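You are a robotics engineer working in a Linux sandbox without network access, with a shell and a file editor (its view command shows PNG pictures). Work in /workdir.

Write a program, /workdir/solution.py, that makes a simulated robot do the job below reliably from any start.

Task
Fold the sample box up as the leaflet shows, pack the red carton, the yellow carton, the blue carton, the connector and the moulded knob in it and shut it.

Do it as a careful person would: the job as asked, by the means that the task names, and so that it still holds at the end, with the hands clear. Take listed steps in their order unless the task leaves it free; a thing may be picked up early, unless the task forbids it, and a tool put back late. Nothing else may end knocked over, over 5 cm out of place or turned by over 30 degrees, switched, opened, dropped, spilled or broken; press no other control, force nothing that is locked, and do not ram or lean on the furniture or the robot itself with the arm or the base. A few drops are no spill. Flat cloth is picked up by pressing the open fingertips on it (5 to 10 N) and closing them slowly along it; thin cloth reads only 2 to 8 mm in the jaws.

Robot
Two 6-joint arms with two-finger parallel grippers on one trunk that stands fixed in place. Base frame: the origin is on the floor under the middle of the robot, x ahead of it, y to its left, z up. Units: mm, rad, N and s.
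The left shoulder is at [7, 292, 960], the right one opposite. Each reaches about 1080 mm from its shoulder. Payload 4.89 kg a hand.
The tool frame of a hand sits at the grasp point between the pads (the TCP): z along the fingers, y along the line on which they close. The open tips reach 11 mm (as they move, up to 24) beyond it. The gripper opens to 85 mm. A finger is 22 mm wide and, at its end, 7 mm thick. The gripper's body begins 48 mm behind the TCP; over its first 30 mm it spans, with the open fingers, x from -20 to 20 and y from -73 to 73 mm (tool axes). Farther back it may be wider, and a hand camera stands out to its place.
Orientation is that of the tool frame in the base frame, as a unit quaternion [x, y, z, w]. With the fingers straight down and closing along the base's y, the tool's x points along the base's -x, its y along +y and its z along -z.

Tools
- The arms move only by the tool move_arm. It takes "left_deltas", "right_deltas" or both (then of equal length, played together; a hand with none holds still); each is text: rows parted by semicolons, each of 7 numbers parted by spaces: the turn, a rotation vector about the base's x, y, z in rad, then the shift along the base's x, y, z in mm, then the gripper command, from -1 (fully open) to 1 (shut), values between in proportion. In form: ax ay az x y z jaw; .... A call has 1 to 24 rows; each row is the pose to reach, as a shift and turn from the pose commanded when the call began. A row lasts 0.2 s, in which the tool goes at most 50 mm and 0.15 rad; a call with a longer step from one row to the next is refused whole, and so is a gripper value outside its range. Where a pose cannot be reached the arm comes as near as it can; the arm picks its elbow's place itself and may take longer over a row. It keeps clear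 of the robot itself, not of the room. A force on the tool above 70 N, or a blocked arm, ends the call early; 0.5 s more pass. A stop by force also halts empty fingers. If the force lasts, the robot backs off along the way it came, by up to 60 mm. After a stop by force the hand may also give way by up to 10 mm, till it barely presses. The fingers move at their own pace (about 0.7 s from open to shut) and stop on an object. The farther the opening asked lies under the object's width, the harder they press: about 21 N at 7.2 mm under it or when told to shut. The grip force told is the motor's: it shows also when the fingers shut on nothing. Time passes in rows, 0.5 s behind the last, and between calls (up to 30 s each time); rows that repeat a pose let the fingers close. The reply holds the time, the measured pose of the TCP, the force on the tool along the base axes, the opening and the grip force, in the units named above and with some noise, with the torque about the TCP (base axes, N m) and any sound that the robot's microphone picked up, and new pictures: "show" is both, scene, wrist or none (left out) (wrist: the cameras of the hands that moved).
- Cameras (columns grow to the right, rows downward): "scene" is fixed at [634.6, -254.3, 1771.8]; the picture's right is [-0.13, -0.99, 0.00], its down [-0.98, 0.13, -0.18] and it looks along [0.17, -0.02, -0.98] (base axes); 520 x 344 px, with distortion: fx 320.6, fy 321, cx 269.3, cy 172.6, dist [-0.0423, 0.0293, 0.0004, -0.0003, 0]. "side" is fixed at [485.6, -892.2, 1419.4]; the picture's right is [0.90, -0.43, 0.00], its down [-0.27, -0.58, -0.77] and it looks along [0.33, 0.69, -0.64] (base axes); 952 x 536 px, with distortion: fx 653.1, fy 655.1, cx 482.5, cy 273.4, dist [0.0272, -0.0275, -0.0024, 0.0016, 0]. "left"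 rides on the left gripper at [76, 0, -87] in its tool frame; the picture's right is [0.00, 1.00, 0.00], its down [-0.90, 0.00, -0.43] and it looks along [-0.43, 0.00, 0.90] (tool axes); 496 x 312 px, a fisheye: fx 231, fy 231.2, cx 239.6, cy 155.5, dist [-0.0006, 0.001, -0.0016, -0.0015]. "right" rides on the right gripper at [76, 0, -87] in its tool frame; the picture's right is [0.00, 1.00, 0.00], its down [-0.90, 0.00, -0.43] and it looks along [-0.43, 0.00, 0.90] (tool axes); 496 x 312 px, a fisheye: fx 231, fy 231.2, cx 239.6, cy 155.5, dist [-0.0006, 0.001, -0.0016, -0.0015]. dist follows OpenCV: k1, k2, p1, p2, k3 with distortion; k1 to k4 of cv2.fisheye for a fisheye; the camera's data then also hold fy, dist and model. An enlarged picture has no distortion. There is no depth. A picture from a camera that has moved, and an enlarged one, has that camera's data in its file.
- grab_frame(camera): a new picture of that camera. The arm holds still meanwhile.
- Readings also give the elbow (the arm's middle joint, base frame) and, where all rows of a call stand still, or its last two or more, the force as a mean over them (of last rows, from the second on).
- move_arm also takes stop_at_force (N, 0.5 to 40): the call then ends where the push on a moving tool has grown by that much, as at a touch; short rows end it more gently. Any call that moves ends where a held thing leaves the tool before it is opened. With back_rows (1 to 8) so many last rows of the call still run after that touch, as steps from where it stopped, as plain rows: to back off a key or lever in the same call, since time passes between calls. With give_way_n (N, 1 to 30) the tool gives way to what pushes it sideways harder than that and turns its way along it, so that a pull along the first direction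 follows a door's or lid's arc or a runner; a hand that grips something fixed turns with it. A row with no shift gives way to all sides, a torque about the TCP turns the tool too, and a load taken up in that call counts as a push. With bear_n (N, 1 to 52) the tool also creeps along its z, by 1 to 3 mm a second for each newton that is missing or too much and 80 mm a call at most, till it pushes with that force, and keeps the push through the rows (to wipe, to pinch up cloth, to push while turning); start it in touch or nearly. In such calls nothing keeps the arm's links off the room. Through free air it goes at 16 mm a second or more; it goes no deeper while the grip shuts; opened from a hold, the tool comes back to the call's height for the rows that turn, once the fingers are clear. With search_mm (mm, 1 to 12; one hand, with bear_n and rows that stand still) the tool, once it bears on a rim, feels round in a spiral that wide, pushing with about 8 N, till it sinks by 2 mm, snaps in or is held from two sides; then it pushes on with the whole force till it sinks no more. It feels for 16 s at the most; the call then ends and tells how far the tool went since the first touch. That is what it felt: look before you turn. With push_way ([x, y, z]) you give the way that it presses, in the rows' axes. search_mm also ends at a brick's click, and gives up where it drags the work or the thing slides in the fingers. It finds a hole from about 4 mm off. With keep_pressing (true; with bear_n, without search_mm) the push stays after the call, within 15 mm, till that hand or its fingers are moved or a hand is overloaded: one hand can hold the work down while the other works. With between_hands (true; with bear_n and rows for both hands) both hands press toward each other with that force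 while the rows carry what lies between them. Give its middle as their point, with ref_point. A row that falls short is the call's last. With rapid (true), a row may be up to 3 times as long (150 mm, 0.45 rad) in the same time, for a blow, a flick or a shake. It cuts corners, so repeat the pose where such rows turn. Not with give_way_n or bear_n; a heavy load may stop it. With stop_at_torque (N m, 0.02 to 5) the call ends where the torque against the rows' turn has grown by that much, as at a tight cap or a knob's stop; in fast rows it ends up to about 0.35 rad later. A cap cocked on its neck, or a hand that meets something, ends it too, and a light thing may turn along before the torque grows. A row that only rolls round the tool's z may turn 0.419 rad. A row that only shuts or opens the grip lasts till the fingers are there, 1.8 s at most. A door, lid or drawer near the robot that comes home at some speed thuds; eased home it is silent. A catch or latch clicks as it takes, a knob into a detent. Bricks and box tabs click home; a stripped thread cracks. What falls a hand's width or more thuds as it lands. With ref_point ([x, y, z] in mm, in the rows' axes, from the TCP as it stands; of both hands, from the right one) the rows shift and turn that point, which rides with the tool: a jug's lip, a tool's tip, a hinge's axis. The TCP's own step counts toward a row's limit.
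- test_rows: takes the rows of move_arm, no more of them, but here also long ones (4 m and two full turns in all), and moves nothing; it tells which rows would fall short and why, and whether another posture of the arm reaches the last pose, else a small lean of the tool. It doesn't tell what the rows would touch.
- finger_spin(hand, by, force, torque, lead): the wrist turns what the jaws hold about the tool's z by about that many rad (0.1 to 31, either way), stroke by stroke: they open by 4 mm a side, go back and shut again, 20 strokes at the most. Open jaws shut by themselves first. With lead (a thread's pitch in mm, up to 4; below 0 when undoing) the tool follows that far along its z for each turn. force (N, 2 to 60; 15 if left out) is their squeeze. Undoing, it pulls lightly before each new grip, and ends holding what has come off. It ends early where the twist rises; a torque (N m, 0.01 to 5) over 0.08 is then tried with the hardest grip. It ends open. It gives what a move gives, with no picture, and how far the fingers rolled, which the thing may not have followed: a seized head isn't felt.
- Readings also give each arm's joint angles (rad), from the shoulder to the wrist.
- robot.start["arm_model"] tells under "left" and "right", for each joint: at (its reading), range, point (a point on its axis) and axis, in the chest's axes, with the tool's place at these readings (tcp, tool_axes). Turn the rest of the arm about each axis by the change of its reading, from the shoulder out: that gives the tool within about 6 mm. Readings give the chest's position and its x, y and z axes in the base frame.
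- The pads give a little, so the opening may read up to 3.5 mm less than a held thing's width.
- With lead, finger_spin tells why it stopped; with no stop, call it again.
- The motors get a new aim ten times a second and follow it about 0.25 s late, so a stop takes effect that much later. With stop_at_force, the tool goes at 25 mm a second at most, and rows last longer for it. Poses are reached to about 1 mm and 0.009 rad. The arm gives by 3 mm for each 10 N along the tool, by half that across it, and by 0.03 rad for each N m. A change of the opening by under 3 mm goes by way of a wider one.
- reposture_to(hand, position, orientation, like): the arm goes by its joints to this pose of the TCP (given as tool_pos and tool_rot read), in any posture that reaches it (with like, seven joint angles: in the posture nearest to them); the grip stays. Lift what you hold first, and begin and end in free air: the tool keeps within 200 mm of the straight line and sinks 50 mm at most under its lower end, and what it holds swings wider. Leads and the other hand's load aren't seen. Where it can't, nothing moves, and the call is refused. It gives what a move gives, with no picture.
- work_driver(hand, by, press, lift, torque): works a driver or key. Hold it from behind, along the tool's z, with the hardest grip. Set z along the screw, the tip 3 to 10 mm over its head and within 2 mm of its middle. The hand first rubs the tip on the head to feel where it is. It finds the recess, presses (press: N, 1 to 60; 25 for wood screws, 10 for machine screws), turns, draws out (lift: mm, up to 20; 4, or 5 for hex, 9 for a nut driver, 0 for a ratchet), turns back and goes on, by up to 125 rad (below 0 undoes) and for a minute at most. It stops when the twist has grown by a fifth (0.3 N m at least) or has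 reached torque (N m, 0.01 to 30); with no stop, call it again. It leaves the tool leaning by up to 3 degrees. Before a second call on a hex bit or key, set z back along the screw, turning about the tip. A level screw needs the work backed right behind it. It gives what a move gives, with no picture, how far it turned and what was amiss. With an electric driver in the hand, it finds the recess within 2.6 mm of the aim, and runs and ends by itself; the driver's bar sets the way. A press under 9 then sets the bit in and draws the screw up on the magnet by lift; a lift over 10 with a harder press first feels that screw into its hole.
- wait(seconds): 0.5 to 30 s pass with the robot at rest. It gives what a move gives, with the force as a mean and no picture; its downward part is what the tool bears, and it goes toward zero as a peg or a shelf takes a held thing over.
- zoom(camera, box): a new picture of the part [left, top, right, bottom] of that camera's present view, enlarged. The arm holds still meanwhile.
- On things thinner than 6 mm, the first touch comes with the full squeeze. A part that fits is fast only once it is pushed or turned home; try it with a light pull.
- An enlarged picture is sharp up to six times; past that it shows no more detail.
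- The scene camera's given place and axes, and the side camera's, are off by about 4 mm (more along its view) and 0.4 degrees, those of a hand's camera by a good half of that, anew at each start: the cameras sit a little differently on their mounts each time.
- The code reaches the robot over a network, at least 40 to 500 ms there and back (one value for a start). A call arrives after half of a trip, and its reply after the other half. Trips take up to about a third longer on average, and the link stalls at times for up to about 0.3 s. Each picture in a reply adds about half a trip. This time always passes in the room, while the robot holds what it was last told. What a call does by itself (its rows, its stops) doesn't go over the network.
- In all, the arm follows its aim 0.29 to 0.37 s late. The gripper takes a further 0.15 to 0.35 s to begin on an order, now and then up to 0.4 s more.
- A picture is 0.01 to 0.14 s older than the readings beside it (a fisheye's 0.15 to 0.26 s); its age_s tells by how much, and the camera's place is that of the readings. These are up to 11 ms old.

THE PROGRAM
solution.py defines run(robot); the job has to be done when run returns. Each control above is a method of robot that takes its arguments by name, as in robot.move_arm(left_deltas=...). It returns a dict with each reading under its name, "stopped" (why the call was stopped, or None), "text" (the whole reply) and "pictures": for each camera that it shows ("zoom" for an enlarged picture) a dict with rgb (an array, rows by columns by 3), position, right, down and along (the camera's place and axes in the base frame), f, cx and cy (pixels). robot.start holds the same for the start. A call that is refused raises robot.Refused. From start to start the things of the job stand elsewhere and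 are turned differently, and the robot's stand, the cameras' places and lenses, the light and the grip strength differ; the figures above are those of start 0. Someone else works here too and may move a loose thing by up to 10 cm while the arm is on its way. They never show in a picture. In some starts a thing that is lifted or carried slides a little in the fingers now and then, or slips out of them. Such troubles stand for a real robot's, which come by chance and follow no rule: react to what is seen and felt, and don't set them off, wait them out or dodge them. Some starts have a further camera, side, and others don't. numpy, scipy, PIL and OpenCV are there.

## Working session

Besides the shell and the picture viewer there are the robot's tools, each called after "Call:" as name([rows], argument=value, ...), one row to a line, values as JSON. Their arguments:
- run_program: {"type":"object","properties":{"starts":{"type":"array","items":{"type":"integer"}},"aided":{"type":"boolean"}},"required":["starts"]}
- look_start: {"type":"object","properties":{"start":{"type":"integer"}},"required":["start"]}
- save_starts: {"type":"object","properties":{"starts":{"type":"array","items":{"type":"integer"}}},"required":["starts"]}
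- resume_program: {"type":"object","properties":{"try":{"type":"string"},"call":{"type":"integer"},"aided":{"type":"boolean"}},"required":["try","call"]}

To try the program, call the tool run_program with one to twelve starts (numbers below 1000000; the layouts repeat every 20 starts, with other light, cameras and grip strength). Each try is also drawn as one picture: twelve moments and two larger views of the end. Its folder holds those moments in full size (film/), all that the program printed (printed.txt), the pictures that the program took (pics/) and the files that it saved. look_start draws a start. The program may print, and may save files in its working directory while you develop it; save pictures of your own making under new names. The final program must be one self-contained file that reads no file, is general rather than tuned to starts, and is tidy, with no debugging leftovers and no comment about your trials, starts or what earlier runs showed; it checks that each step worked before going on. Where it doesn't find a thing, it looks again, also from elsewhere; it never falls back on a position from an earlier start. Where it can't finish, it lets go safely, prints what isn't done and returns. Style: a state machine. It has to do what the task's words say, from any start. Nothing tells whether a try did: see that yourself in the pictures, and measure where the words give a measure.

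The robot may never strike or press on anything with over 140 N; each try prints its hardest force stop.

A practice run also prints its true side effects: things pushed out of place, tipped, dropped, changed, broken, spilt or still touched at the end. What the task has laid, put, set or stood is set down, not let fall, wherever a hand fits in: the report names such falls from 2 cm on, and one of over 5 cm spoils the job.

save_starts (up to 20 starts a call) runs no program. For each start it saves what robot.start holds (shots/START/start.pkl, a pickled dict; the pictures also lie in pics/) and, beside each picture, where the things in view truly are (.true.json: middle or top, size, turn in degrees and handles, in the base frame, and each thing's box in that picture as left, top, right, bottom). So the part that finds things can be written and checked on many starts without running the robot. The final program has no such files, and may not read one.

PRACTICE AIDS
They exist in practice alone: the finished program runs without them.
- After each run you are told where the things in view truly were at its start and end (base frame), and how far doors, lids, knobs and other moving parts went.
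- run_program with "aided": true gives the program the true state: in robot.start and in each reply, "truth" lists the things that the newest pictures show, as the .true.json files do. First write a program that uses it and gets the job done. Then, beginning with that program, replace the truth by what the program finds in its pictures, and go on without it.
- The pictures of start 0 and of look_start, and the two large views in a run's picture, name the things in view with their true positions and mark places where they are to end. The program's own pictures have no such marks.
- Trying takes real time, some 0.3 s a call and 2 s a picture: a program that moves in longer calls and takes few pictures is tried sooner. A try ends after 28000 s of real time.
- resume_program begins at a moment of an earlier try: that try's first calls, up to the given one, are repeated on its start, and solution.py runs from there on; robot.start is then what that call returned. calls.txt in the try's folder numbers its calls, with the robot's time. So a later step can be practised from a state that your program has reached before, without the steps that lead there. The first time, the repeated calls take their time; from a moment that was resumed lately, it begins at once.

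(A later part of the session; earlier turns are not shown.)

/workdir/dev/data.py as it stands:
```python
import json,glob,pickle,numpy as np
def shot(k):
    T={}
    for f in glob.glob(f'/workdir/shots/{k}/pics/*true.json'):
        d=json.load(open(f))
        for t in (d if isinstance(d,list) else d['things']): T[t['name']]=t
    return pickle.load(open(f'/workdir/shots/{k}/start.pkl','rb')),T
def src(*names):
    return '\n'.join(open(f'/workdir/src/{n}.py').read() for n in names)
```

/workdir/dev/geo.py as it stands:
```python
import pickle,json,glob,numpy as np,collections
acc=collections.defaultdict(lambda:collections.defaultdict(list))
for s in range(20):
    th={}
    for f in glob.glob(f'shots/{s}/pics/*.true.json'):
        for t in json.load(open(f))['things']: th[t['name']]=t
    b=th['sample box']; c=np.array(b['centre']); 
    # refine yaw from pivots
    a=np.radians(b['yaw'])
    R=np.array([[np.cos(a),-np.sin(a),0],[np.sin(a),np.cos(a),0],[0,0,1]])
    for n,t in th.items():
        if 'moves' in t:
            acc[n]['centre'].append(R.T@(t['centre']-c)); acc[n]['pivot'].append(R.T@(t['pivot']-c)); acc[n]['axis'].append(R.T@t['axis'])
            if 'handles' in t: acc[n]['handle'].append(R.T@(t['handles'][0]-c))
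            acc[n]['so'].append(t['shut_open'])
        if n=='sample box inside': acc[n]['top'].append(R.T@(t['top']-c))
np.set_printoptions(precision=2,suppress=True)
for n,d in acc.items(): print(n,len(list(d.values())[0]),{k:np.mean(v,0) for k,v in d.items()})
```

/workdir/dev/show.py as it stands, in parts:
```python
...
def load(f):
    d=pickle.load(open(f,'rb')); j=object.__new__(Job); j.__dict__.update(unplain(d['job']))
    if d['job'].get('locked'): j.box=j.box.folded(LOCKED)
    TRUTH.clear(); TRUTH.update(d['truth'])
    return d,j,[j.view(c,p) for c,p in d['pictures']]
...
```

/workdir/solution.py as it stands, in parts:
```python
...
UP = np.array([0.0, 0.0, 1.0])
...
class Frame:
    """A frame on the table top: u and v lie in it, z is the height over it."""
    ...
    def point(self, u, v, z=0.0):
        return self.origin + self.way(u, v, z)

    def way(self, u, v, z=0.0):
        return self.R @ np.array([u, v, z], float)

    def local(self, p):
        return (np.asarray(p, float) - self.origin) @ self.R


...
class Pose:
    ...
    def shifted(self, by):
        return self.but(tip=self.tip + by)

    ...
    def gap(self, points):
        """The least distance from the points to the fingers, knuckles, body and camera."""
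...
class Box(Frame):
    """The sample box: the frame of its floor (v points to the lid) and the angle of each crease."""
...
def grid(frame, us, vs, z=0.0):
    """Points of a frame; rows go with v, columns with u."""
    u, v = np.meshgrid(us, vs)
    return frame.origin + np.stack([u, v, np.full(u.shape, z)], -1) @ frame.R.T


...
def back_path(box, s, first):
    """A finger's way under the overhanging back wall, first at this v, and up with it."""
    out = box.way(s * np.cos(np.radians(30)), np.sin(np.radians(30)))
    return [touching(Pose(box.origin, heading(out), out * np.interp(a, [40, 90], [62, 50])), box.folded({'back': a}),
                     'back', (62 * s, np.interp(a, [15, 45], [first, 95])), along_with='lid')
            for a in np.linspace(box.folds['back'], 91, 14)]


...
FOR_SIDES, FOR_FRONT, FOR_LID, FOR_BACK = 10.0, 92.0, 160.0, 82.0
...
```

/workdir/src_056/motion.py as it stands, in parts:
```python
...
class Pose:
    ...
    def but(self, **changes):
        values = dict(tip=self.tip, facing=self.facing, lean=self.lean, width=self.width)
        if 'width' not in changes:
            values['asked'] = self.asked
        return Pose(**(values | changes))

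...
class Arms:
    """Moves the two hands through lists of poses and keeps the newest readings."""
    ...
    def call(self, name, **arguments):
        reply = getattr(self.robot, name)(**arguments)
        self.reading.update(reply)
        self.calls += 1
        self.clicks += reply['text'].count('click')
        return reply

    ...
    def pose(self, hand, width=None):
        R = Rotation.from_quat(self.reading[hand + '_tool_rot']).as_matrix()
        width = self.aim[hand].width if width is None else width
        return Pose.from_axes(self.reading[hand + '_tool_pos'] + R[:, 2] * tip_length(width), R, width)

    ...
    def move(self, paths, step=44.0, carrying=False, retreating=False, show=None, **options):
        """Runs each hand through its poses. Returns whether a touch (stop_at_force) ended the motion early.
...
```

View /tmp/end_057.png

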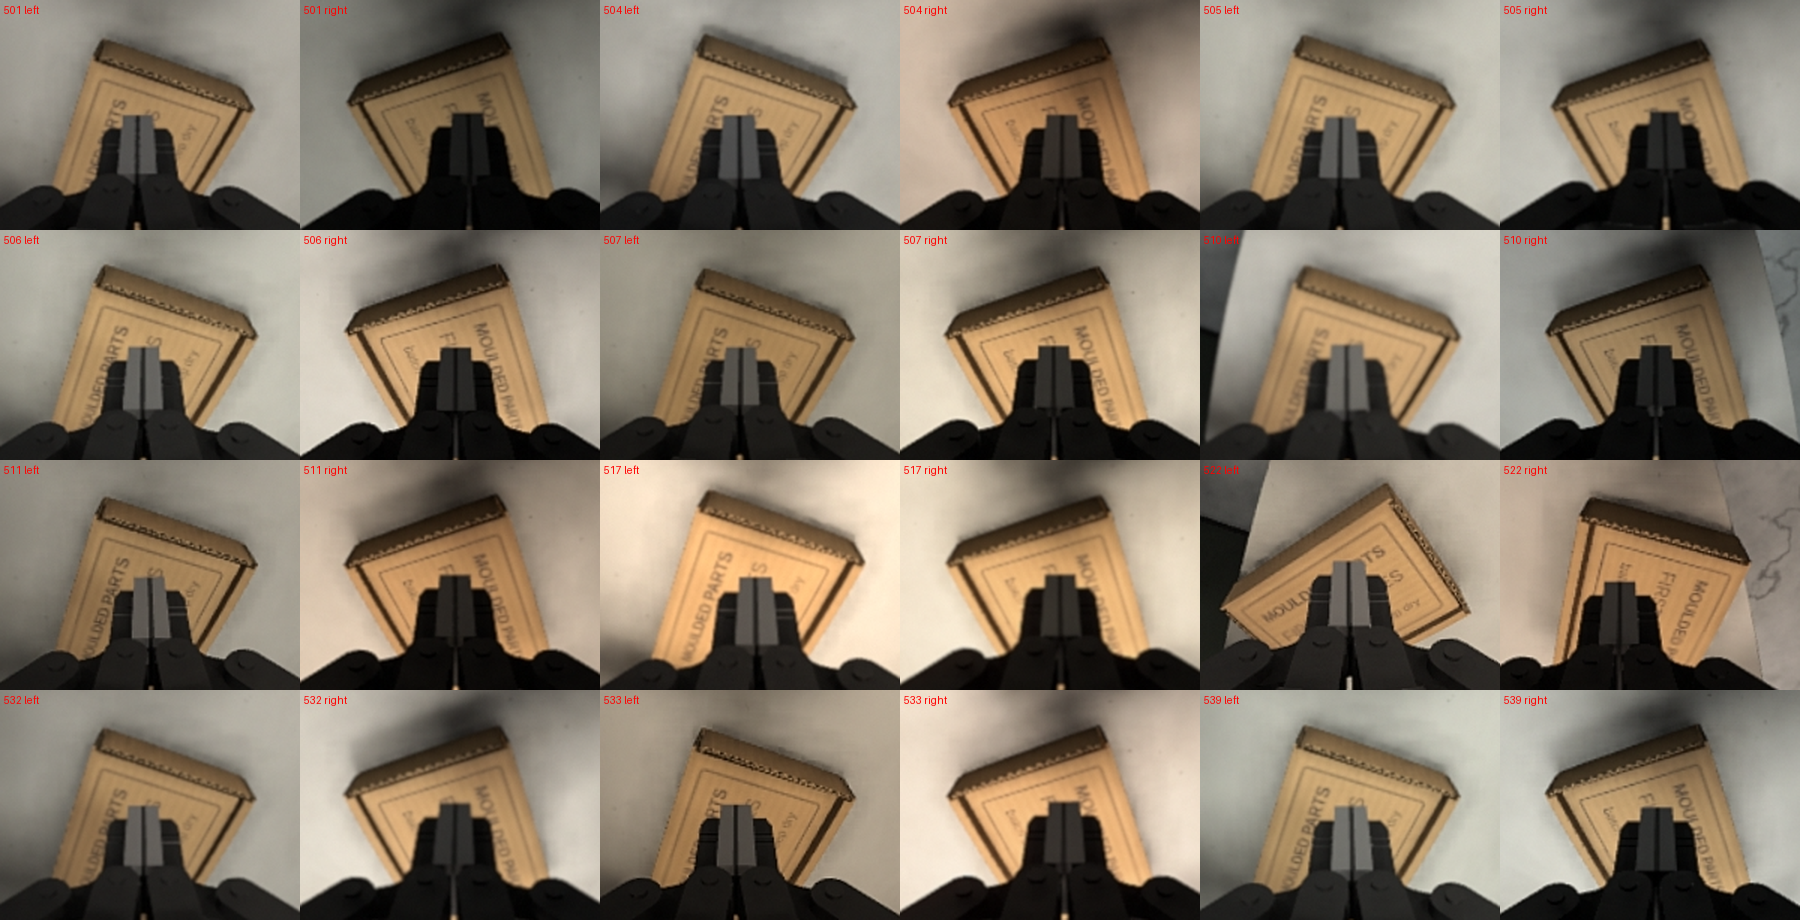

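```bash
cd /workdir && python3 - <<'EOF'
from PIL import Image,ImageDraw
names=['155_left','156_left','156_right','164_left','165_left','165_right','247_right','254_right','256_left']
out=Image.new('RGB',(496*3,312*3))
for i,n in enumerate(names):
    im=Image.open(f'runs/057_start511/pics/{n}.png').convert('RGB'); ImageDraw.Draw(im).text((4,4),n,fill=(255,0,0)); out.paste(im,((i%3)*496,(i//3)*312))
out.save('/tmp/t511.png')
EOF
sed -n 108,136p runs/057_start511/calls.txt | tr '\n' ';'; for n in 150_left 155_left 156_left 164_left 165_left; do python3 -c "
import json;d=json.load(open('runs/057_start511/pics/$n.json'));print('$n',d['position'],d['along'])"; done
```

```text
108 309.1 s move_arm;109 310.5 s move_arm;110 312.3 s move_arm;111 316.0 s move_arm;112 318.6 s wait;113 321.1 s move_arm;114 323.2 s move_arm;115 326.7 s move_arm;116 330.7 s move_arm;117 333.1 s move_arm;118 335.0 s move_arm;119 337.2 s move_arm;120 338.3 s move_arm;121 341.8 s move_arm;122 346.1 s move_arm;123 347.4 s move_arm;124 349.2 s move_arm;125 351.1 s move_arm;126 352.8 s move_arm;127 354.0 s move_arm;128 355.7 s move_arm;129 359.6 s move_arm;130 365.8 s move_arm;131 367.0 s move_arm;132 368.9 s move_arm;133 371.4 s move_arm;134 374.8 s move_arm;135 378.4 s wait;136 379.9 s move_arm;150_left [351.7, 180.3, 1104.7] [0.4298, 0.0004, -0.9029]
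155_left [520.1, 5.6, 1012.2] [0.1453, -0.4032, -0.9035]
156_left [490.6, 64.4, 787.0] [0.4975, -0.8665, -0.0419]
164_left [552.9, 6.2, 1040.2] [0.1415, -0.4123, -0.8999]
165_left [489.6, 60.0, 785.6] [0.4992, -0.8653, -0.0463]
```

View /tmp/t511.png

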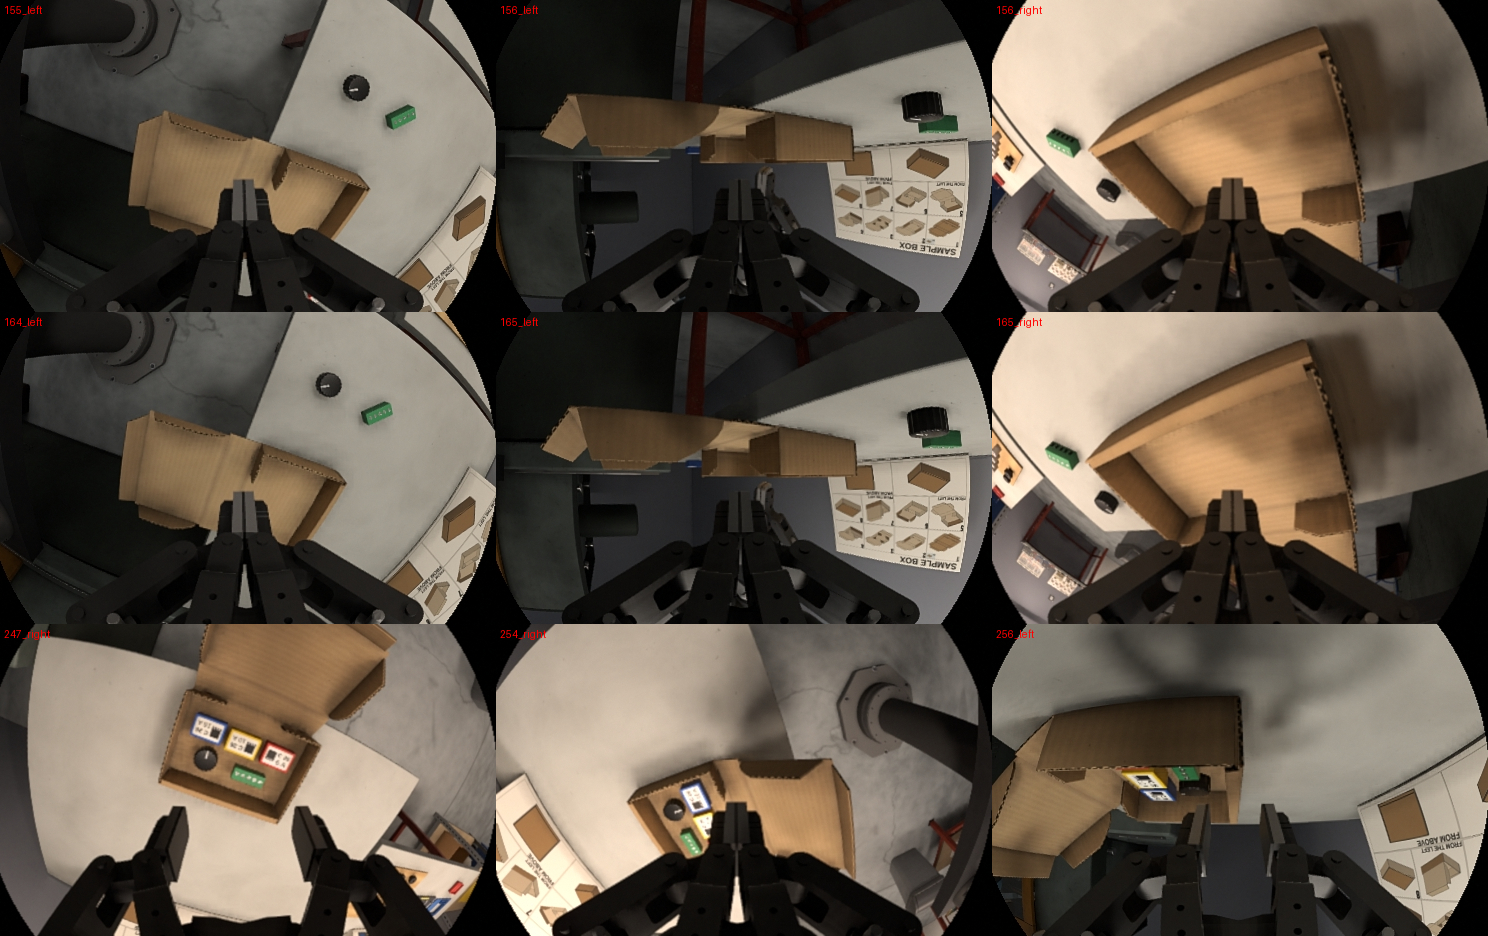

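```bash
cd /workdir && cat > dev/t_back.py <<'EOF'
import importlib.util,numpy as np
sp=importlib.util.spec_from_file_location('s','solution.py'); m=importlib.util.module_from_spec(sp); sp.loader.exec_module(m)
globals().update(vars(m))
edge=Frame((600,-200,740),-90)
rim=np.concatenate([grid(edge,np.arange(-350,350,2.0),[0,4,8,16,30,50],z).reshape(-1,3) for z in (0,-10,-20)])
for spin in (-6,-3,0,3,6):
  for along in (-8,0,8):
    box=Box(edge.point(0,FOR_BACK+along),edge.yaw+180+spin)
    s=1
    first=max(92, edge.local(box.point(62*s,95))[1]+95+20)
    path=back_path(box,s,first)
    outside=path[0].shifted(box.way(55*s,15,-4))
    print(spin,along,'first %.0f'%first,'tip',np.round(edge.local(path[0].tip)),'gap outside %.1f'%outside.gap(rim),'under %.1f'%path[0].shifted(-UP*4).gap(rim),'path',np.round([p.gap(rim) for p in path[:6]],1))
EOF
python3 dev/t_back.py; python3 - <<'EOF'
import json,numpy as np
for n in ('156_left','165_left','156_right','165_right'):
    d=json.load(open(f'/workdir/runs/057_start511/pics/{n}.json')); print(n,d['position'],d['right'],d['along'])
EOF
sed -n 116,130p runs/057_start511/calls.txt
```

```text
-6 -8 first 101 tip [-72. -20. -40.] gap outside 0.0 under 0.0 path [0.  0.  0.  0.  4.  9.6]
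-6 0 first 109 tip [-73. -20. -40.] gap outside 0.0 under 0.0 path [0.  0.  0.  0.7 6.2 9. ]
-6 8 first 117 tip [-74. -20. -40.] gap outside 0.0 under 0.0 path [0.  0.  0.  3.  7.6 3.7]
-3 -8 first 97 tip [-67. -20. -40.] gap outside 0.0 under 0.0 path [0.  0.  0.  0.  3.1 8.9]
-3 0 first 105 tip [-67. -20. -40.] gap outside 0.0 under 0.0 path [ 0.   0.   0.   0.2  5.2 10.4]
-3 8 first 113 tip [-68. -20. -40.] gap outside 0.0 under 0.0 path [0.  0.  0.  2.  7.3 6.8]
0 -8 first 94 tip [-62. -20. -40.] gap outside 0.0 under 0.0 path [0.  0.  0.  0.  2.3 8.3]
0 0 first 102 tip [-62. -20. -40.] gap outside 0.0 under 0.0 path [0.  0.  0.  0.  4.3 9.8]
0 8 first 110 tip [-62. -20. -40.] gap outside 0.0 under 0.0 path [0.  0.  0.  1.  6.4 9.7]
3 -8 first 92 tip [-57. -21. -40.] gap outside 0.8 under 0.0 path [0.  0.  0.  0.5 3.6 8.8]
3 0 first 99 tip [-57. -20. -40.] gap outside 0.0 under 0.0 path [0.  0.  0.  0.  3.5 9.2]
3 8 first 107 tip [-56. -20. -40.] gap outside 0.0 under 0.0 path [ 0.   0.   0.   0.3  5.6 10.7]
6 -8 first 92 tip [-52. -24. -40.] gap outside 10.2 under 0.0 path [ 0.   0.   3.4  7.3 10.7 13.8]
6 0 first 96 tip [-52. -20. -40.] gap outside 6.3 under 0.0 path [0.  0.  0.3 3.  5.5 9.7]
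6 8 first 104 tip [-51. -20. -40.] gap outside 6.2 under 0.0 path [ 0.   0.   0.5  1.6  4.9 10.2]
156_left [490.6, 64.4, 787.0] [0.8674, 0.4976, 0.0055] [0.4975, -0.8665, -0.0419]
165_left [489.6, 60.0, 785.6] [0.8662, 0.4997, 0.0004] [0.4992, -0.8653, -0.0463]
156_right [765.2, -257.3, 871.9] [-0.4761, -0.8484, -0.2314] [-0.5229, 0.4847, -0.7013]
165_right [765.2, -263.3, 873.4] [-0.4758, -0.8495, -0.228] [-0.5236, 0.4819, -0.7025]
116 330.7 s move_arm
117 333.1 s move_arm
118 335.0 s move_arm
119 337.2 s move_arm
120 338.3 s move_arm
121 341.8 s move_arm
122 346.1 s move_arm
123 347.4 s move_arm
124 349.2 s move_arm
125 351.1 s move_arm
126 352.8 s move_arm
127 354.0 s move_arm
128 355.7 s move_arm
129 359.6 s move_arm
130 365.8 s move_arm
```

```bash
cd /workdir && for r in runs/055_start*; do echo == $r; awk '/---- call.*back_wall/{n++} /---- call.*pack/{exit} n>=1' $r/log.txt | grep -B3 "wait" | cut -c1-150 | head -3; done
```

```text
== runs/055_start300
140 move t 405.3 r p[ 676.5 -215.9  745.5] F[-12.9  -0.4  38.1] w0.0 q6 -157  | Ls89 Rs89 LF90 RF90 LB92 RB90 fw89 wt82 iw97 tk44 Lw90 Rw90
141 move t 407.1 l p[ 568.4 -134.8  696.3] F[ 0.5  0.5 -0.1] w0.0 q6 -17  | Ls89 Rs89 LF90 RF90 LB92 RB90 fw89 wt82 iw97 tk44 Lw90 Rw90
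142 move t 410.7 l p[ 592.7 -134.8  773. ] F[-2.4  0.4 -1.3] w0.0 q6 -22  | Ls89 Rs89 LF90 RF90 LB92 RB90 fw89 wt82 iw97 tk44 Lw90 Rw90
== runs/055_start301
124 move t 406.1 r p[ 681.  -195.2  745.7] F[-12.   -0.3  38.7] w0.0 q6 -156  | Ls89 Rs89 LF90 RF90 LB94 RB94 fw89 wt87 iw92 tk56 Lw93 Rw88
125 move t 408.3 l p[ 570.  -111.6  697.9] F[-0.3 -0.2  0.2] w0.2 q6 -19  | Ls89 Rs89 LF90 RF90 LB94 RB94 fw89 wt87 iw92 tk56 Lw93 Rw88
126 move t 412.2 l p[ 595.4 -112.8  773.5] F[-2.3  0.2 -2. ] w0.2 q6 -24  | Ls89 Rs89 LF90 RF90 LB94 RB94 fw89 wt87 iw92 tk56 Lw93 Rw88
== runs/055_start302
131 move t 409.5 l p[611.6 353.  745.8] F[-10.6  -3.2  38. ] w0.1 q6 -150  | Ls89 Rs89 LF90 RF90 LB93 RB91 fw89 wt83 iw96 tk57 Lw89 Rw90
132 move t 411.4 r p[554.2 241.2 696.7] F[-0.2 -0.5  0.2] w0.0 q6 -32  | Ls89 Rs89 LF90 RF90 LB93 RB91 fw89 wt83 iw96 tk57 Lw89 Rw90
133 move t 415.1 r p[565.8 245.7 774.2] F[-2.2 -0.3 -1.3] w0.0 q6 -38  | Ls89 Rs89 LF90 RF90 LB93 RB91 fw89 wt83 iw96 tk57 Lw89 Rw90
== runs/055_start303
125 move t 378.2 r p[ 680.2 -192.6  745.4] F[-12.1   1.   38.1] w0.0 q6 -155  | Ls89 Rs89 LF90 RF90 LB94 RB90 fw89 wt86 iw93 tk42 Lw90 Rw89
126 move t 381.0 l p[ 572.2 -111.7  695.6] F[ 0.3 -0.4 -0.3] w0.1 q6 -19  | Ls89 Rs89 LF90 RF90 LB94 RB90 fw89 wt86 iw93 tk42 Lw90 Rw89
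127 move t 384.7 l p[ 596.3 -112.5  773.5] F[-2.  -0.2 -1.8] w0.1 q6 -24  | Ls89 Rs89 LF90 RF90 LB94 RB90 fw89 wt86 iw93 tk42 Lw90 Rw89
== runs/055_start304
123 move t 357.2 r p[ 680.2 -231.   745.4] F[-10.4  -0.1  37.6] w0.0 q6 -159  | Ls89 Rs89 LF90 RF90 LB92 RB90 fw89 wt83 iw96 tk46 Lw90 Rw86
124 move t 359.0 l p[ 570.4 -151.4  694.8] F[-0.8 -1.   0.2] w0.2 q6 -16  | Ls89 Rs89 LF90 RF90 LB92 RB90 fw89 wt83 iw96 tk46 Lw90 Rw86
125 move t 362.5 l p[ 597.3 -148.8  771.3] F[-1.9  0.8 -2.7] w0.2 q6 -21  | Ls89 Rs89 LF90 RF90 LB92 RB90 fw89 wt83 iw96 tk46 Lw90 Rw86
== runs/055_start305
123 move t 349.9 r p[ 680.9 -187.4  745.7] F[-11.6   0.1  38.4] w0.2 q6 -155  | Ls89 Rs89 LF90 RF90 LB92 RB92 fw89 wt84 iw95 tk60 Lw90 Rw88
124 move t 351.6 l p[ 570.2 -100.1  696.4] F[ 0.  -0.6  0.4] w0.1 q6 -19  | Ls89 Rs89 LF90 RF90 LB92 RB92 fw89 wt84 iw95 tk60 Lw90 Rw88
125 move t 355.1 l p[ 595.5 -102.4  774.2] F[-2.3 -0.6 -0.8] w0.1 q6 -25  | Ls89 Rs89 LF90 RF90 LB92 RB92 fw89 wt84 iw95 tk60 Lw90 Rw88
== runs/055_start306
130 move t 370.7 r p[ 675.6 -192.1  745.5] F[-11.3  -0.5  37.6] w0.4 q6 -156  | Ls89 Rs89 LF90 RF90 LB93 RB91 fw89 wt83 iw96 tk45 Lw93 Rw87
131 move t 373.3 l p[ 569.7 -111.   695.4] F[-0.8  0.  -0.3] w0.2 q6 -18  | Ls89 Rs89 LF90 RF90 LB93 RB91 fw89 wt83 iw96 tk45 Lw93 Rw87
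132 move t 376.9 l p[ 593.8 -111.1  771.1] F[-2.4  0.5 -3.2] w0.2 q6 -24  | Ls89 Rs89 LF90 RF90 LB93 RB91 fw89 wt83 iw96 tk45 Lw93 Rw87
== runs/055_start307
131 move t 362.5 r p[ 678.6 -215.3  745.4] F[-10.3  -0.2  36.7] w0.1 q6 -157  | Ls89 Rs89 LF90 RF90 LB92 RB91 fw89 wt84 iw95 tk44 Lw90 Rw89
132 move t 364.2 l p[ 571.5 -133.4  696.3] F[-0.2 -0.2 -0.5] w0.2 q6 -17  | Ls89 Rs89 LF90 RF90 LB92 RB91 fw89 wt84 iw95 tk44 Lw90 Rw89
133 move t 367.7 l p[ 596.9 -133.8  773.1] F[-2.1 -0.7 -1.7] w0.2 q6 -23  | Ls89 Rs89 LF90 RF90 LB92 RB91 fw89 wt84 iw95 tk44 Lw90 Rw89
== runs/055_start309
125 move t 415.3 r p[ 726.  -149.2  745.7] F[-12.7  -0.2  38.6] w0.0 q6 -152  | Ls89 Rs89 LF90 RF90 LB95 RB92 fw89 wt87 iw92 tk45 Lw90 Rw91
126 move t 417.4 l p[619.3 -65.2 696.1] F[-0.2 -0.1 -1. ] w0.0 q6 -23  | Ls89 Rs89 LF90 RF90 LB95 RB92 fw89 wt87 iw92 tk45 Lw90 Rw91
127 move t 421.3 l p[643.1 -66.8 772.7] F[-1.5 -0.5 -2.1] w0.0 q6 -29  | Ls89 Rs89 LF90 RF90 LB95 RB92 fw89 wt87 iw92 tk45 Lw90 Rw91
== runs/055_start310
142 move t 390.8 r p[ 725.7 -166.5  745.6] F[-12.2  -1.3  38.4] w0.0 q6 -153  | Ls89 Rs89 LF90 RF90 LB92 RB93 fw89 wt84 iw95 tk40 Lw89 Rw90
143 move t 393.4 l p[619.5 -85.7 695.2] F[0.  0.3 0.5] w0.0 q6 -21  | Ls89 Rs89 LF90 RF90 LB92 RB93 fw89 wt84 iw95 tk40 Lw89 Rw90
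144 move t 396.8 l p[641.2 -85.3 771.9] F[-2.7  1.  -1.6] w0.0 q6 -27  | Ls89 Rs89 LF90 RF90 LB92 RB93 fw89 wt84 iw95 tk40 Lw89 Rw90
== runs/055_start311
123 move t 409.4 r p[ 674.6 -193.2  745.4] F[-10.7   0.   37.4] w0.2 q6 -155  | Ls89 Rs89 LF90 RF90 LB96 RB93 fw89 wt86 iw93 tk55 Lw96 Rw87
124 move t 412.3 l p[ 569.4 -113.2  697. ] F[0.5 0.1 0.1] w0.1 q6 -19  | Ls89 Rs89 LF90 RF90 LB96 RB93 fw89 wt86 iw93 tk55 Lw96 Rw87
125 move t 416.3 l p[ 591.  -113.   774.6] F[-1.9 -1.1  0.1] w0.1 q6 -24  | Ls89 Rs89 LF90 RF90 LB96 RB93 fw89 wt86 iw93 tk55 Lw96 Rw87
== runs/055_start317
124 move t 352.2 r p[ 675.7 -205.3  745.5] F[-12.   -0.9  37.6] w0.0 q6 -157  | Ls89 Rs89 LF90 RF90 LB96 RB92 fw89 wt84 iw95 tk43 Lw90 Rw87
125 move t 353.9 l p[ 567.8 -122.8  697.3] F[0.1 0.2 0.6] w0.0 q6 -17  | Ls89 Rs89 LF90 RF90 LB96 RB92 fw89 wt84 iw95 tk43 Lw90 Rw87
126 move t 357.4 l p[ 590.7 -123.8  774.5] F[-2.   0.7 -1.6] w0.0 q6 -22  | Ls89 Rs89 LF90 RF90 LB96 RB92 fw89 wt84 iw95 tk43 Lw90 Rw87
```

```bash
cd /workdir && cp solution.py solution_056.py && cat > dev/x511.py <<'EOF'

def run(robot):
    np.set_printoptions(precision=1,suppress=True,linewidth=200)
    robot.start.setdefault('arm_model',{h:{'point':[(60,y,0)]} for h,y in(('left',420),('right',-420))})
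    a=Arms(robot); h='left'
    def say(tag,r=None):
        print(tag,a.pose(h).tip,'FL',np.array(a.reading['left_wrist_force']),'T',np.array(a.reading['left_torque']),'FR',np.array(a.reading['right_wrist_force']))
    start=a.aim[h]; B=Frame((0,0,0),start.facing-30)
    print('start',start.tip,start.facing,start.lean)
    outside=start.but(tip=[*start.tip[:2],696]); under=outside.shifted(-B.way(55,15,0))
    def probe(tag,pose):
        t=a.move({h:[pose.shifted([30,0,0])]},step=3,stop_at_force=6); say(tag+' probe %s moved %.1f'%(t,a.pose(h).tip[0]-pose.tip[0]))
        a.move({h:[pose]*2})
    for z in (760,730,712,696):
        t=a.move({h:[outside.but(tip=[*start.tip[:2],z])]},step=6,stop_at_force=8); say('down %s'%t)
    a.call('grab_frame',camera='side')
    probe('outside',outside)
    for k in (0.33,0.66,1):
        p=outside.shifted((under.tip-outside.tip)*k)
        t=a.move({h:[p]},step=6,stop_at_force=8); say('in %s'%t)
        probe('in',p)
    a.call('grab_frame',camera='side'); a.call('grab_frame',camera='scene')
    a.move({h:[outside,start]},step=15)
    try:
        a.move({h:[outside,under]}); say('fast')
    except Setback as e: print(e); say('stop')
EOF
./mk.sh src/motion.py dev/x511.py
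```

```text
(no output)
```

Call:
resume_program(try="057_start511", call=124)

```text
start 511: the program ran to its end; ended at 378 s after 20 calls; force stops 0; side effects: sb box is still touched; picture: runs/058_start511/film.png
truly, at the start (base frame, mm): sample box middle [746.0, -198.0, 741.0], turned -105.0 degrees; red carton middle [849.0, -391.0, 748.0], turned -39.0 degrees; sample box inside top [748.0, -198.0, 743.0], turned -105.0 degrees; yellow carton middle [920.0, -407.0, 748.0], turned -94.0 degrees; blue carton middle [687.0, -492.0, 748.0], turned -179.0 degrees; connector middle [754.0, 22.0, 748.0], turned 46.0 degrees; moulded knob middle [666.0, 25.0, 748.0], turned 123.0 degrees; sample box left front ear middle [690.0, -73.0, 741.0], turned to -0.0 degrees (shut 90.0, open 0.0); sample box right front ear middle [636.0, -280.0, 741.0], turned to -0.0 degrees (shut 90.0, open 0.0); sample box right side middle [719.0, -302.0, 741.0], turned to 0.0 degrees (shut 90.0, open 0.0); sample box inner wall middle [619.0, -165.0, 741.0], turned to 0.0 degrees (shut 90.0, open 0.0); sample box wall top middle [641.0, -171.0, 741.0], turned to -0.0 degrees (shut 90.0, open 0.0); sample box left side middle [774.0, -94.0, 741.0], turned to 0.0 degrees (shut 90.0, open 0.0); sample box front wall middle [664.0, -177.0, 741.0], turned to -0.0 degrees (shut 90.0, open 0.0); sample box right back ear middle [801.0, -323.0, 741.0], turned to 0.0 degrees (shut 90.0, open 0.0); black thumb nut middle [812.0, 314.0, 754.0], turned -180.0 degrees
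truly, at the end (base frame, mm): sample box middle [675.0, -172.0, 741.0], turned 90.0 degrees; red carton middle [849.0, -391.0, 748.0], turned -39.0 degrees; sample box inside top [674.0, -172.0, 743.0], turned 90.0 degrees; yellow carton middle [920.0, -407.0, 748.0], turned -94.0 degrees; blue carton middle [687.0, -492.0, 748.0], turned -179.0 degrees; connector middle [754.0, 22.0, 748.0], turned 46.0 degrees; moulded knob middle [666.0, 25.0, 748.0], turned 123.0 degrees; sample box inner wall middle [732.0, -172.0, 763.0], turned to 95.6 degrees (shut 90.0, open 0.0); sample box left side middle [675.0, -259.0, 762.0], turned to 88.9 degrees (shut 90.0, open 0.0); sample box left front ear middle [736.0, -233.0, 762.0], turned to 89.5 degrees (shut 90.0, open 0.0); sample box wall top middle [736.0, -172.0, 783.0], turned to 83.4 degrees (shut 90.0, open 0.0); sample box front wall middle [740.0, -172.0, 762.0], turned to 89.3 degrees (shut 90.0, open 0.0); sample box right lid wing middle [508.0, -90.0, 757.0], turned to 87.6 degrees (shut 90.0, open 0.0); sample box left back ear middle [615.0, -236.0, 762.0], turned to 90.8 degrees (shut 90.0, open 0.0); sample box right back ear middle [616.0, -108.0, 762.0], turned to 92.7 degrees (shut 90.0, open 0.0); sample box back wall middle [590.0, -172.0, 741.0], turned to 0.2 degrees (shut 90.0, open 0.0)
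truly, parts that move: sample box left front ear turns from 90 (shut) to 0 (open) degrees: -0 at the start, -1 to 141.7 on the way, 89.5 at the end; sample box right front ear turns from 90 (shut) to 0 (open) degrees: -0 at the start, -8.1 to 139 on the way, 89.5 at the end; sample box right side turns from 90 (shut) to 0 (open) degrees: 0 at the start, 0 to 138.2 on the way, 89 at the end; sample box inner wall turns from 90 (shut) to 0 (open) degrees: 0 at the start, 0 to 122.6 on the way, 95.6 at the end; sample box wall top turns from 90 (shut) to 0 (open) degrees: -0 at the start, -0 to 89.6 on the way, 83.4 at the end; sample box left side turns from 90 (shut) to 0 (open) degrees: 0 at the start, -0.2 to 134.7 on the way, 88.9 at the end; sample box front wall turns from 90 (shut) to 0 (open) degrees: -0 at the start, -0.1 to 91.6 on the way, 89.3 at the end; sample box right back ear turns from 90 (shut) to 0 (open) degrees: 0 at the start, -8 to 160.8 on the way, 92.7 at the end
start [555.8 -51.3 803. ] 119.7470791922081 [-31.2  53.7   0. ]
down False [557.6 -51.4 759.4] FL [-1.1 -0.3  0.1] T [-0.  0.  0.] FR [-9.8 -1.  37.4]
down False [557.1 -52.8 727.5] FL [ 0.7  0.4 -0.7] T [ 0. -0. -0.] FR [-10.   -1.   36.9]
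down False [556.1 -52.3 709.4] FL [-0.3 -0.3 -0.7] T [ 0. -0.  0.] FR [-9.9 -0.5 36.6]
down False [556.4 -51.7 693.4] FL [ 0.  -0.8 -0.5] T [0. 0. 0.] FR [-9.6  1.3 36.5]
outside probe True moved 18.0 [573.8 -52.5 694. ] FL [-1.2 -0.5 -0.7] T [ 0.  -0.   0.1] FR [-8.8 -0.4 36.4]
in False [560.2 -69.  696.3] FL [0.3 0.1 0.9] T [-0. -0.  0.] FR [-8.3 -0.2 35.9]
in probe True moved 13.3 [574.  -70.4 696. ] FL [-0.8 -0.7 -0.3] T [ 0.1 -0.1  0.1] FR [-6.6  0.4 36.1]
in False [565.3 -87.  694.4] FL [ 0.1 -0.2  0.2] T [-0. -0.  0.] FR [-7.4 -0.1 35.9]
in probe True moved 7.6 [573.1 -85.9 695.7] FL [-0.3 -0.6  0. ] T [-0.  0.  0.] FR [-7.1 -0.1 36.7]
in False [ 571.2 -107.5  696.8] FL [-0.7  0.5  0.1] T [ 0. -0.  0.] FR [-9.1  0.1 38.9]
in probe True moved 3.5 [ 574.2 -106.6  696.2] FL [-1.5  0.2  0.5] T [ 0.  -0.1  0.1] FR [-9.5 -0.2 38.1]
fast [ 571.  -106.5  694.2] FL [ 0.3  0.6 -0.2] T [ 0.  0. -0.] FR [-7.7  0.  38.5]
```

```bash
cd /workdir && cp solution_056.py solution.py
for r in runs/055_start* runs/047_start* runs/044_start*; do s=${r##*start}; echo "$((s%20)) $(grep -m1 'make_room edge' $r/log.txt | sed 's/.*edge//') $(grep -m1 'calib q' $r/log.txt | cut -c1-40)"; done | sort -n | awk '!seen[$1]++'; ls shots | head -50 | tr '\n' ' '; ls dev; python3 - <<'EOF'
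import pickle
d=pickle.load(open('/workdir/shots/0/start.pkl','rb'))
print(d['arm_model']['right'])
EOF
```

```text
0  [ 590.3 -277.2  739.7] -90.1 (np.float64(-380.0), np.float64(320.0)) ## calib q0.77 err [-0.4 -0.8] 0.0 z739.
1  [ 590.1 -159.8  739.6] -90.3 (np.float64(-314.0), np.float64(392.0)) ## calib q0.78 err [-0.  -0.2] -0.0 z739
2  [555.7 279.3 739.7] -45.1 (np.float64(-359.0), np.float64(347.0)) ## calib q0.80 at [653.6 363.5 739.7] -2
3  [ 591.3 -207.1  739.6] -90.1 (np.float64(-371.0), np.float64(341.0)) ## calib q0.80 at [ 717.  -213.9  739.6]
4  [ 590.7 -254.   739.5] -90.1 (np.float64(-314.0), np.float64(395.0)) ## calib q0.79 at [ 772.4 -258.8  739.5]
5  [ 590.5 -157.   739.8] -90.4 (np.float64(-323.0), np.float64(389.0)) ## calib q0.79 at [ 743.7 -166.6  739.8]
6  [ 589.9 -193.5  739.6] -89.9 (np.float64(-350.0), np.float64(359.0)) ## calib q0.72 err [ 0.4 -0.7] 0.3 z739.
7  [ 590.5 -303.3  739.5] -90.1 (np.float64(-446.0), np.float64(260.0)) ## calib q0.83 at [ 755.6 -292.9  739.5]
8  [ 590.5 -183.7  739.5] -90.1 (np.float64(-338.0), np.float64(374.0)) ## calib q0.78 at [ 743.1 -184.5  739.5]
9  [ 639.9 -279.7  739.6] -90.1 (np.float64(-383.0), np.float64(326.0)) ## calib q0.82 err [-0.2 -1.2] 0.4 z739.
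10  [ 639.6 -284.7  739.6] -90.1 (np.float64(-389.0), np.float64(317.0)) ## calib q0.84 err [ 0.5 -1. ] -0.0 z739
11  [ 589.5 -187.4  739.6] -90.3 (np.float64(-353.0), np.float64(356.0)) ## calib q0.73 err [ 0.  -1.4] 0.3 z739.
12  [ 591.2 -260.5  739.3] -90.0 (np.float64(-362.0), np.float64(344.0)) ## calib q0.79 at [ 787.4 -257.6  739.3]
13  [ 591.2 -270.8  739.7] -90.3 (np.float64(-419.0), np.float64(287.0)) ## calib q0.70 at [ 741.6 -267.9  739.7]
14  [ 589.8 -226.8  739.6] -90.4 (np.float64(-383.0), np.float64(323.0)) ## calib q0.75 at [ 821.7 -230.8  739.6]
15  [ 589.6 -238.8  739.7] -89.7 (np.float64(-395.0), np.float64(311.0)) ## calib q0.78 at [ 797.2 -241.5  739.7]
16  [ 590.2 -203.9  739.7] -90.2 (np.float64(-362.0), np.float64(344.0)) ## calib q0.75 at [ 775.  -208.5  739.7]
17  [ 589.1 -212.6  739.5] -89.9 (np.float64(-347.0), np.float64(359.0)) ## calib q0.78 err [-0.6 -1.2] 0.3 z739.
18  [ 589.8 -166.4  739.6] -90.2 (np.float64(-326.0), np.float64(383.0)) ## calib q0.76 at [ 759.4 -170.7  739.6]
19  [ 589.8 -220.2  739.7] -90.2 (np.float64(-326.0), np.float64(383.0)) ## calib q0.73 at [ 758.1 -221.2  739.7]
0 1 10 11 12 13 14 15 16 17 18 19 2 3 4 5 6 7 8 9 brief.py
close.py
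close2.py
close3.py
close4.py
data.py
dbg.py
e1.py
e10.py
e11.py
e12.py
e13.py
e14.py
e15.py
e16.py
e17.py
e18.py
e19.py
e2.py
e20.py
e3.py
e4.py
e5.py
e6.py
e7.py
e8.py
e9.py
ed.py
edge.py
endmont.py
geo.py
grip_view.py
hooks.py
layouts.py
lib.py
mont.py
motion_old.py
ops.py
opt.py
rect.py
show.py
shutlog.py
t_back.py
t_edge.py
t_guard.py
t_lid.py
t_look.py
t_plan.py
t_push.py
t_survey.py
t_things.py
t_wing.py
table.py
track.py
x1.py
x2.py
x3.py
x4.py
x511.py
{'at': [-0.30369, 0.00244, 0.0, 1.79053, 1.79298, 1.5708, -0.30369], 'range': [[-2.96706, 2.96706], [-1.65806, 1.95477], [0.0, 0.0], [0.03491, 2.86234], [-1.15192, 4.76475], [-2.96706, 2.96706], [-3.05433, 3.05433]], 'point': [[60.0, -420.0, 0.0], [101.3, -288.3, 0.0], [101.3, -288.3, 0.0], [63.1, -413.6, 425.0], [428.0, -528.0, 338.6], [465.9, -406.8, 338.6], [561.3, -436.7, 238.6]], 'axis': [[0.0, 0.0, 1.0], [0.2991, 0.9542, 0.0], [0.0, 0.0, 0.0], [0.2991, 0.9542, 0.0], [-0.2991, -0.9542, 0.0], [-0.9542, 0.2991, 0.0001], [-0.0001, 0.0, -1.0]], 'slides': [False, False, False, False, False, False, False], 'tcp': [561.3, -436.7, 96.5], 'tool_axes': [[-1.0, 0.0, 0.0001], [0.0, 1.0, 0.0], [-0.0001, 0.0, -1.0]]}
```

```bash
cd /workdir && cat dev/t_plan.py dev/layouts.py | head -80; grep -n "def \|class " dev/geo.py | head -20; ls shots/2 shots/2/pics 2>/dev/null; python3 - <<'EOF'
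import pickle,numpy as np
for s in range(20):
    d=pickle.load(open(f'/workdir/shots/{s}/start.pkl','rb'))
    print(s,d['left_tool_pos'],d['right_tool_pos'],d['left_tool_rot'],d['right_tool_rot'],np.round(d['pictures']['scene']['position']),np.round(d['pictures']['scene']['along'],2))
EOF
```

```text
import sys,time; sys.path.insert(0,'/workdir/dev')
from show import *
EDGE={0:(590,-251),1:(593,-204),3:(591,-206),4:(585,-300),5:(589,-192),6:(585,-199),7:(598,-194),8:(591,-194),9:(638,-251),10:(637,-241),11:(589,-199),12:(594,-237),13:(593,-196),14:(589,-198),15:(590,-196),16:(600,-204),17:(591,-211),18:(598,-193),19:(594,-244),2:(559,274)}
class R: pass
def job(k):
    s,T=shot(k); r=R(); r.start=s; j=Job(r); b=T['sample box']
    j.box=Box([*b['centre'][:2],740],b['yaw']); j.edge=Frame([*EDGE[k],740],-45 if k==2 else -90); j.ends=(-354,354)
    j.near,j.far=sorted(HANDS,key=lambda h:apart(j.arms.base[h],j.box.origin))
    j.things={n:Thing(n,[*T[n]['centre'][:2],740],T[n]['yaw']) for n in SIZES}
    return j
if __name__=='__main__':
  for k in range(20):
    j=job(k); c,frames,swept,blocking=min(map(j.plan_drag,np.arange(-204,204,10.)),key=lambda p:p[0])
    leans=[]
    for hand in HANDS:
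        s=j.side(hand); p=j.arms.within_reach(hand,lambda lean:[Pose(f.point(106*s,84,11),heading(f.way(s,0)),lean) for f in frames],j.arms.homeward(hand,j.box.origin),40)
        leans.append('%.0f/%.0f roll %.0f..%.0f'%(np.linalg.norm(p[0].lean),j.arms.stretch(hand,[p[0].shifted(UP*45)]),j.arms.roll(hand,p[0]),j.arms.roll(hand,p[-1])))
    print(k,'cost %.0f'%c,frames[-1].origin[:2],'along %.0f'%j.edge.local(frames[-1].origin)[0],blocking,leans)
import sys; sys.path.insert(0,'/workdir/dev')
from data import *
exec(src('motion','model','vision'))
from PIL import Image, ImageDraw
W=Image.new('RGB',(5*400,4*330),'white')
for k in range(20):
    s,T=shot(k); b=T['sample box']; p=s['pictures']['scene']
    B=Box([*b['centre'][:2],740],b['yaw'])
    mid=p['position']+p['along']*(740-p['position'][2])/p['along'][2]
    v=View('scene',p,np.zeros(6),grid(Frame(mid,0),*[np.arange(-300,301,15.)]*2).reshape(-1,3))
    st,E=find_edge([v],Frame(B.origin,heading(B.origin)-90),np.arange(-50,51,1.5),np.arange(-300,301,8.),np.arange(-330,-40,3.))
    l,r=find_side(v,E,-1),find_side(v,E,1)
    im=Image.new('RGB',(400,330),'white'); d=ImageDraw.Draw(im)
    c=E.point((l+r)/2,0) if k!=5 else E.point(r-354,0)
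    F=Frame(c,E.yaw)
    P=lambda q:(200+F.local([q[0],q[1],0])[0]*0.45,300-F.local([q[0],q[1],0])[1]*0.45)
    d.polygon([P(F.point(*x)) for x in ((-354,0),(354,0),(354,600),(-354,600))],outline='black')
    for o in B.outlines().values(): d.polygon([P(q) for q in o],fill=(200,160,110),outline='brown')
    for n,col in zip(SIZES,('red','gold','blue','green','black')):
        t=T[n]; th=Thing(n,[*t['centre'][:2],740],t['yaw']); d.polygon([P(q) for q in th.footprint()],fill=col)
    for y in (-300,-200,-100,0):
        if k!=2:
            x=P([c[0],y]); d.line([x,(x[0],x[1]+8)],fill='black'); d.text((x[0]-10,x[1]+10),str(y),fill='black')
    d.text((45,35),'%d edge %.0f,%.0f yaw %.0f'%(k,c[0],c[1],E.yaw),fill='black')
    W.paste(im,(k%5*400,k//5*330))
    print(k,b['centre'],b['yaw'],'chest',np.round(s['chest position']),'side' in s['pictures'],[ (n,T[n]['centre'][:2]) for n in T if not n.startswith('sample') and n not in SIZES][:8])
W.save('pics/layouts.png')
shots/2:
pics
start.pkl

shots/2/pics:
000_left.json
000_left.png
000_left.true.json
000_right.json
000_right.png
000_right.true.json
000_scene.json
000_scene.png
000_scene.true.json
000_side.json
000_side.png
000_side.true.json
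0 [556.0, 69.5, 1073.1] [561.3, -436.7, 1056.6] [0.0, 1.0, 0.0, 0.0] [0.0, 1.0, 0.0, 0.0] [ 635. -254. 1772.] [ 0.17 -0.02 -0.98]
1 [558.9, 44.6, 1065.5] [627.2, -461.9, 993.1] [0.0, 1.0, 0.0, 0.0] [0.001, 1.0, 0.0, 0.0] [ 629. -436. 1692.] [ 0.21  0.31 -0.93]
2 [354.4, 497.0, 984.5] [466.4, 85.3, 988.9] [0.0, 1.0, 0.0, 0.0] [0.0, 1.0, 0.0, 0.0] [ 589.  311. 1768.] [ 0.06  0.12 -0.99]
3 [602.6, 113.0, 992.6] [506.6, -387.4, 973.3] [0.0, 1.0, 0.0, 0.0] [0.0, 1.0, 0.0, 0.0] [ 785. -112. 1741.] [-0.01 -0.07 -1.  ]
4 [645.5, 41.3, 975.2] [543.9, -491.8, 1044.5] [0.0, 1.0, 0.0, 0.0] [0.0, 1.0, 0.0, 0.0] [ 607. -407. 1750.] [ 0.13  0.19 -0.97]
5 [554.9, 78.1, 1060.2] [560.8, -396.5, 1038.9] [0.0, 1.0, 0.0, 0.0] [0.0, 1.0, 0.0, 0.0] [ 430.  -72. 1706.] [ 0.29 -0.15 -0.94]
6 [560.5, 9.9, 1033.2] [501.3, -411.1, 1052.4] [0.0, 1.0, 0.0, 0.0] [0.0, 1.0, 0.0, 0.0] [ 643. -322. 1712.] [ 0.23  0.16 -0.96]
7 [556.0, 69.6, 1030.2] [424.0, -435.0, 1013.3] [0.0, 1.0, 0.0, 0.0] [0.0, 1.0, 0.0, 0.0] [ 635. -223. 1752.] [ 0.17 -0.03 -0.98]
8 [557.9, 54.0, 1048.2] [611.5, -517.5, 1037.7] [0.0, 1.0, 0.0, 0.0] [0.001, 1.0, 0.0, 0.0] [ 486. -299. 1754.] [ 0.26  0.11 -0.96]
9 [559.0, 40.5, 1078.3] [534.2, -530.6, 1038.8] [0.0, 1.0, 0.0, 0.0] [0.001, 1.0, 0.0, 0.0] [ 609. -386. 1752.] [ 0.21  0.18 -0.96]
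10 [557.3, 58.9, 1063.0] [475.7, -370.7, 985.4] [0.0, 1.0, 0.0, 0.0] [0.0, 1.0, 0.0, 0.0] [ 648. -477. 1738.] [ 0.24  0.24 -0.94]
11 [634.4, 127.7, 1018.2] [541.3, -536.3, 1031.6] [0.0, 1.0, 0.0, 0.0] [0.001, 1.0, 0.0, 0.0] [ 657. -147. 1779.] [ 0.   -0.06 -1.  ]
12 [558.2, 51.3, 1039.0] [502.7, -373.2, 1043.8] [0.0, 1.0, 0.0, 0.0] [0.0, 1.0, 0.0, 0.0] [ 536. -348. 1710.] [ 0.24  0.12 -0.96]
13 [595.0, 87.2, 994.0] [617.8, -450.0, 1038.9] [0.001, 1.0, 0.0, 0.0] [0.001, 1.0, 0.0, 0.0] [ 559. -277. 1704.] [ 0.26  0.12 -0.96]
14 [556.9, 62.7, 1029.0] [606.1, -461.2, 1036.0] [0.0, 1.0, 0.0, 0.0] [0.001, 1.0, 0.0, 0.0] [ 628.   16. 1717.] [ 0.29 -0.2  -0.94]
15 [560.2, -13.3, 1018.4] [568.2, -492.7, 1071.1] [0.0, 1.0, 0.0, 0.0] [0.0, 1.0, 0.0, 0.0] [ 671. -459. 1723.] [ 0.09  0.27 -0.96]
16 [556.3, 68.1, 1043.9] [559.8, -504.7, 997.3] [0.0, 1.0, 0.0, 0.0] [0.0, 1.0, 0.0, 0.0] [ 591. -173. 1737.] [ 0.25 -0.1  -0.96]
17 [549.1, 112.7, 1076.9] [638.5, -471.5, 997.8] [0.0, 1.0, 0.0, 0.0] [0.001, 1.0, 0.0, 0.0] [ 512. -190. 1751.] [ 0.25 -0.05 -0.97]
18 [597.9, 110.6, 1034.1] [644.8, -425.7, 983.6] [0.0, 1.0, 0.0, 0.0] [0.0, 1.0, 0.0, 0.0] [ 646.  -94. 1761.] [ 0.19 -0.12 -0.98]
19 [554.0, 84.2, 1077.5] [459.0, -387.5, 1052.1] [0.001, 1.0, 0.0, 0.0] [0.0, 1.0, -0.002, 0.001] [ 433. -104. 1698.] [ 0.41 -0.21 -0.89]
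```

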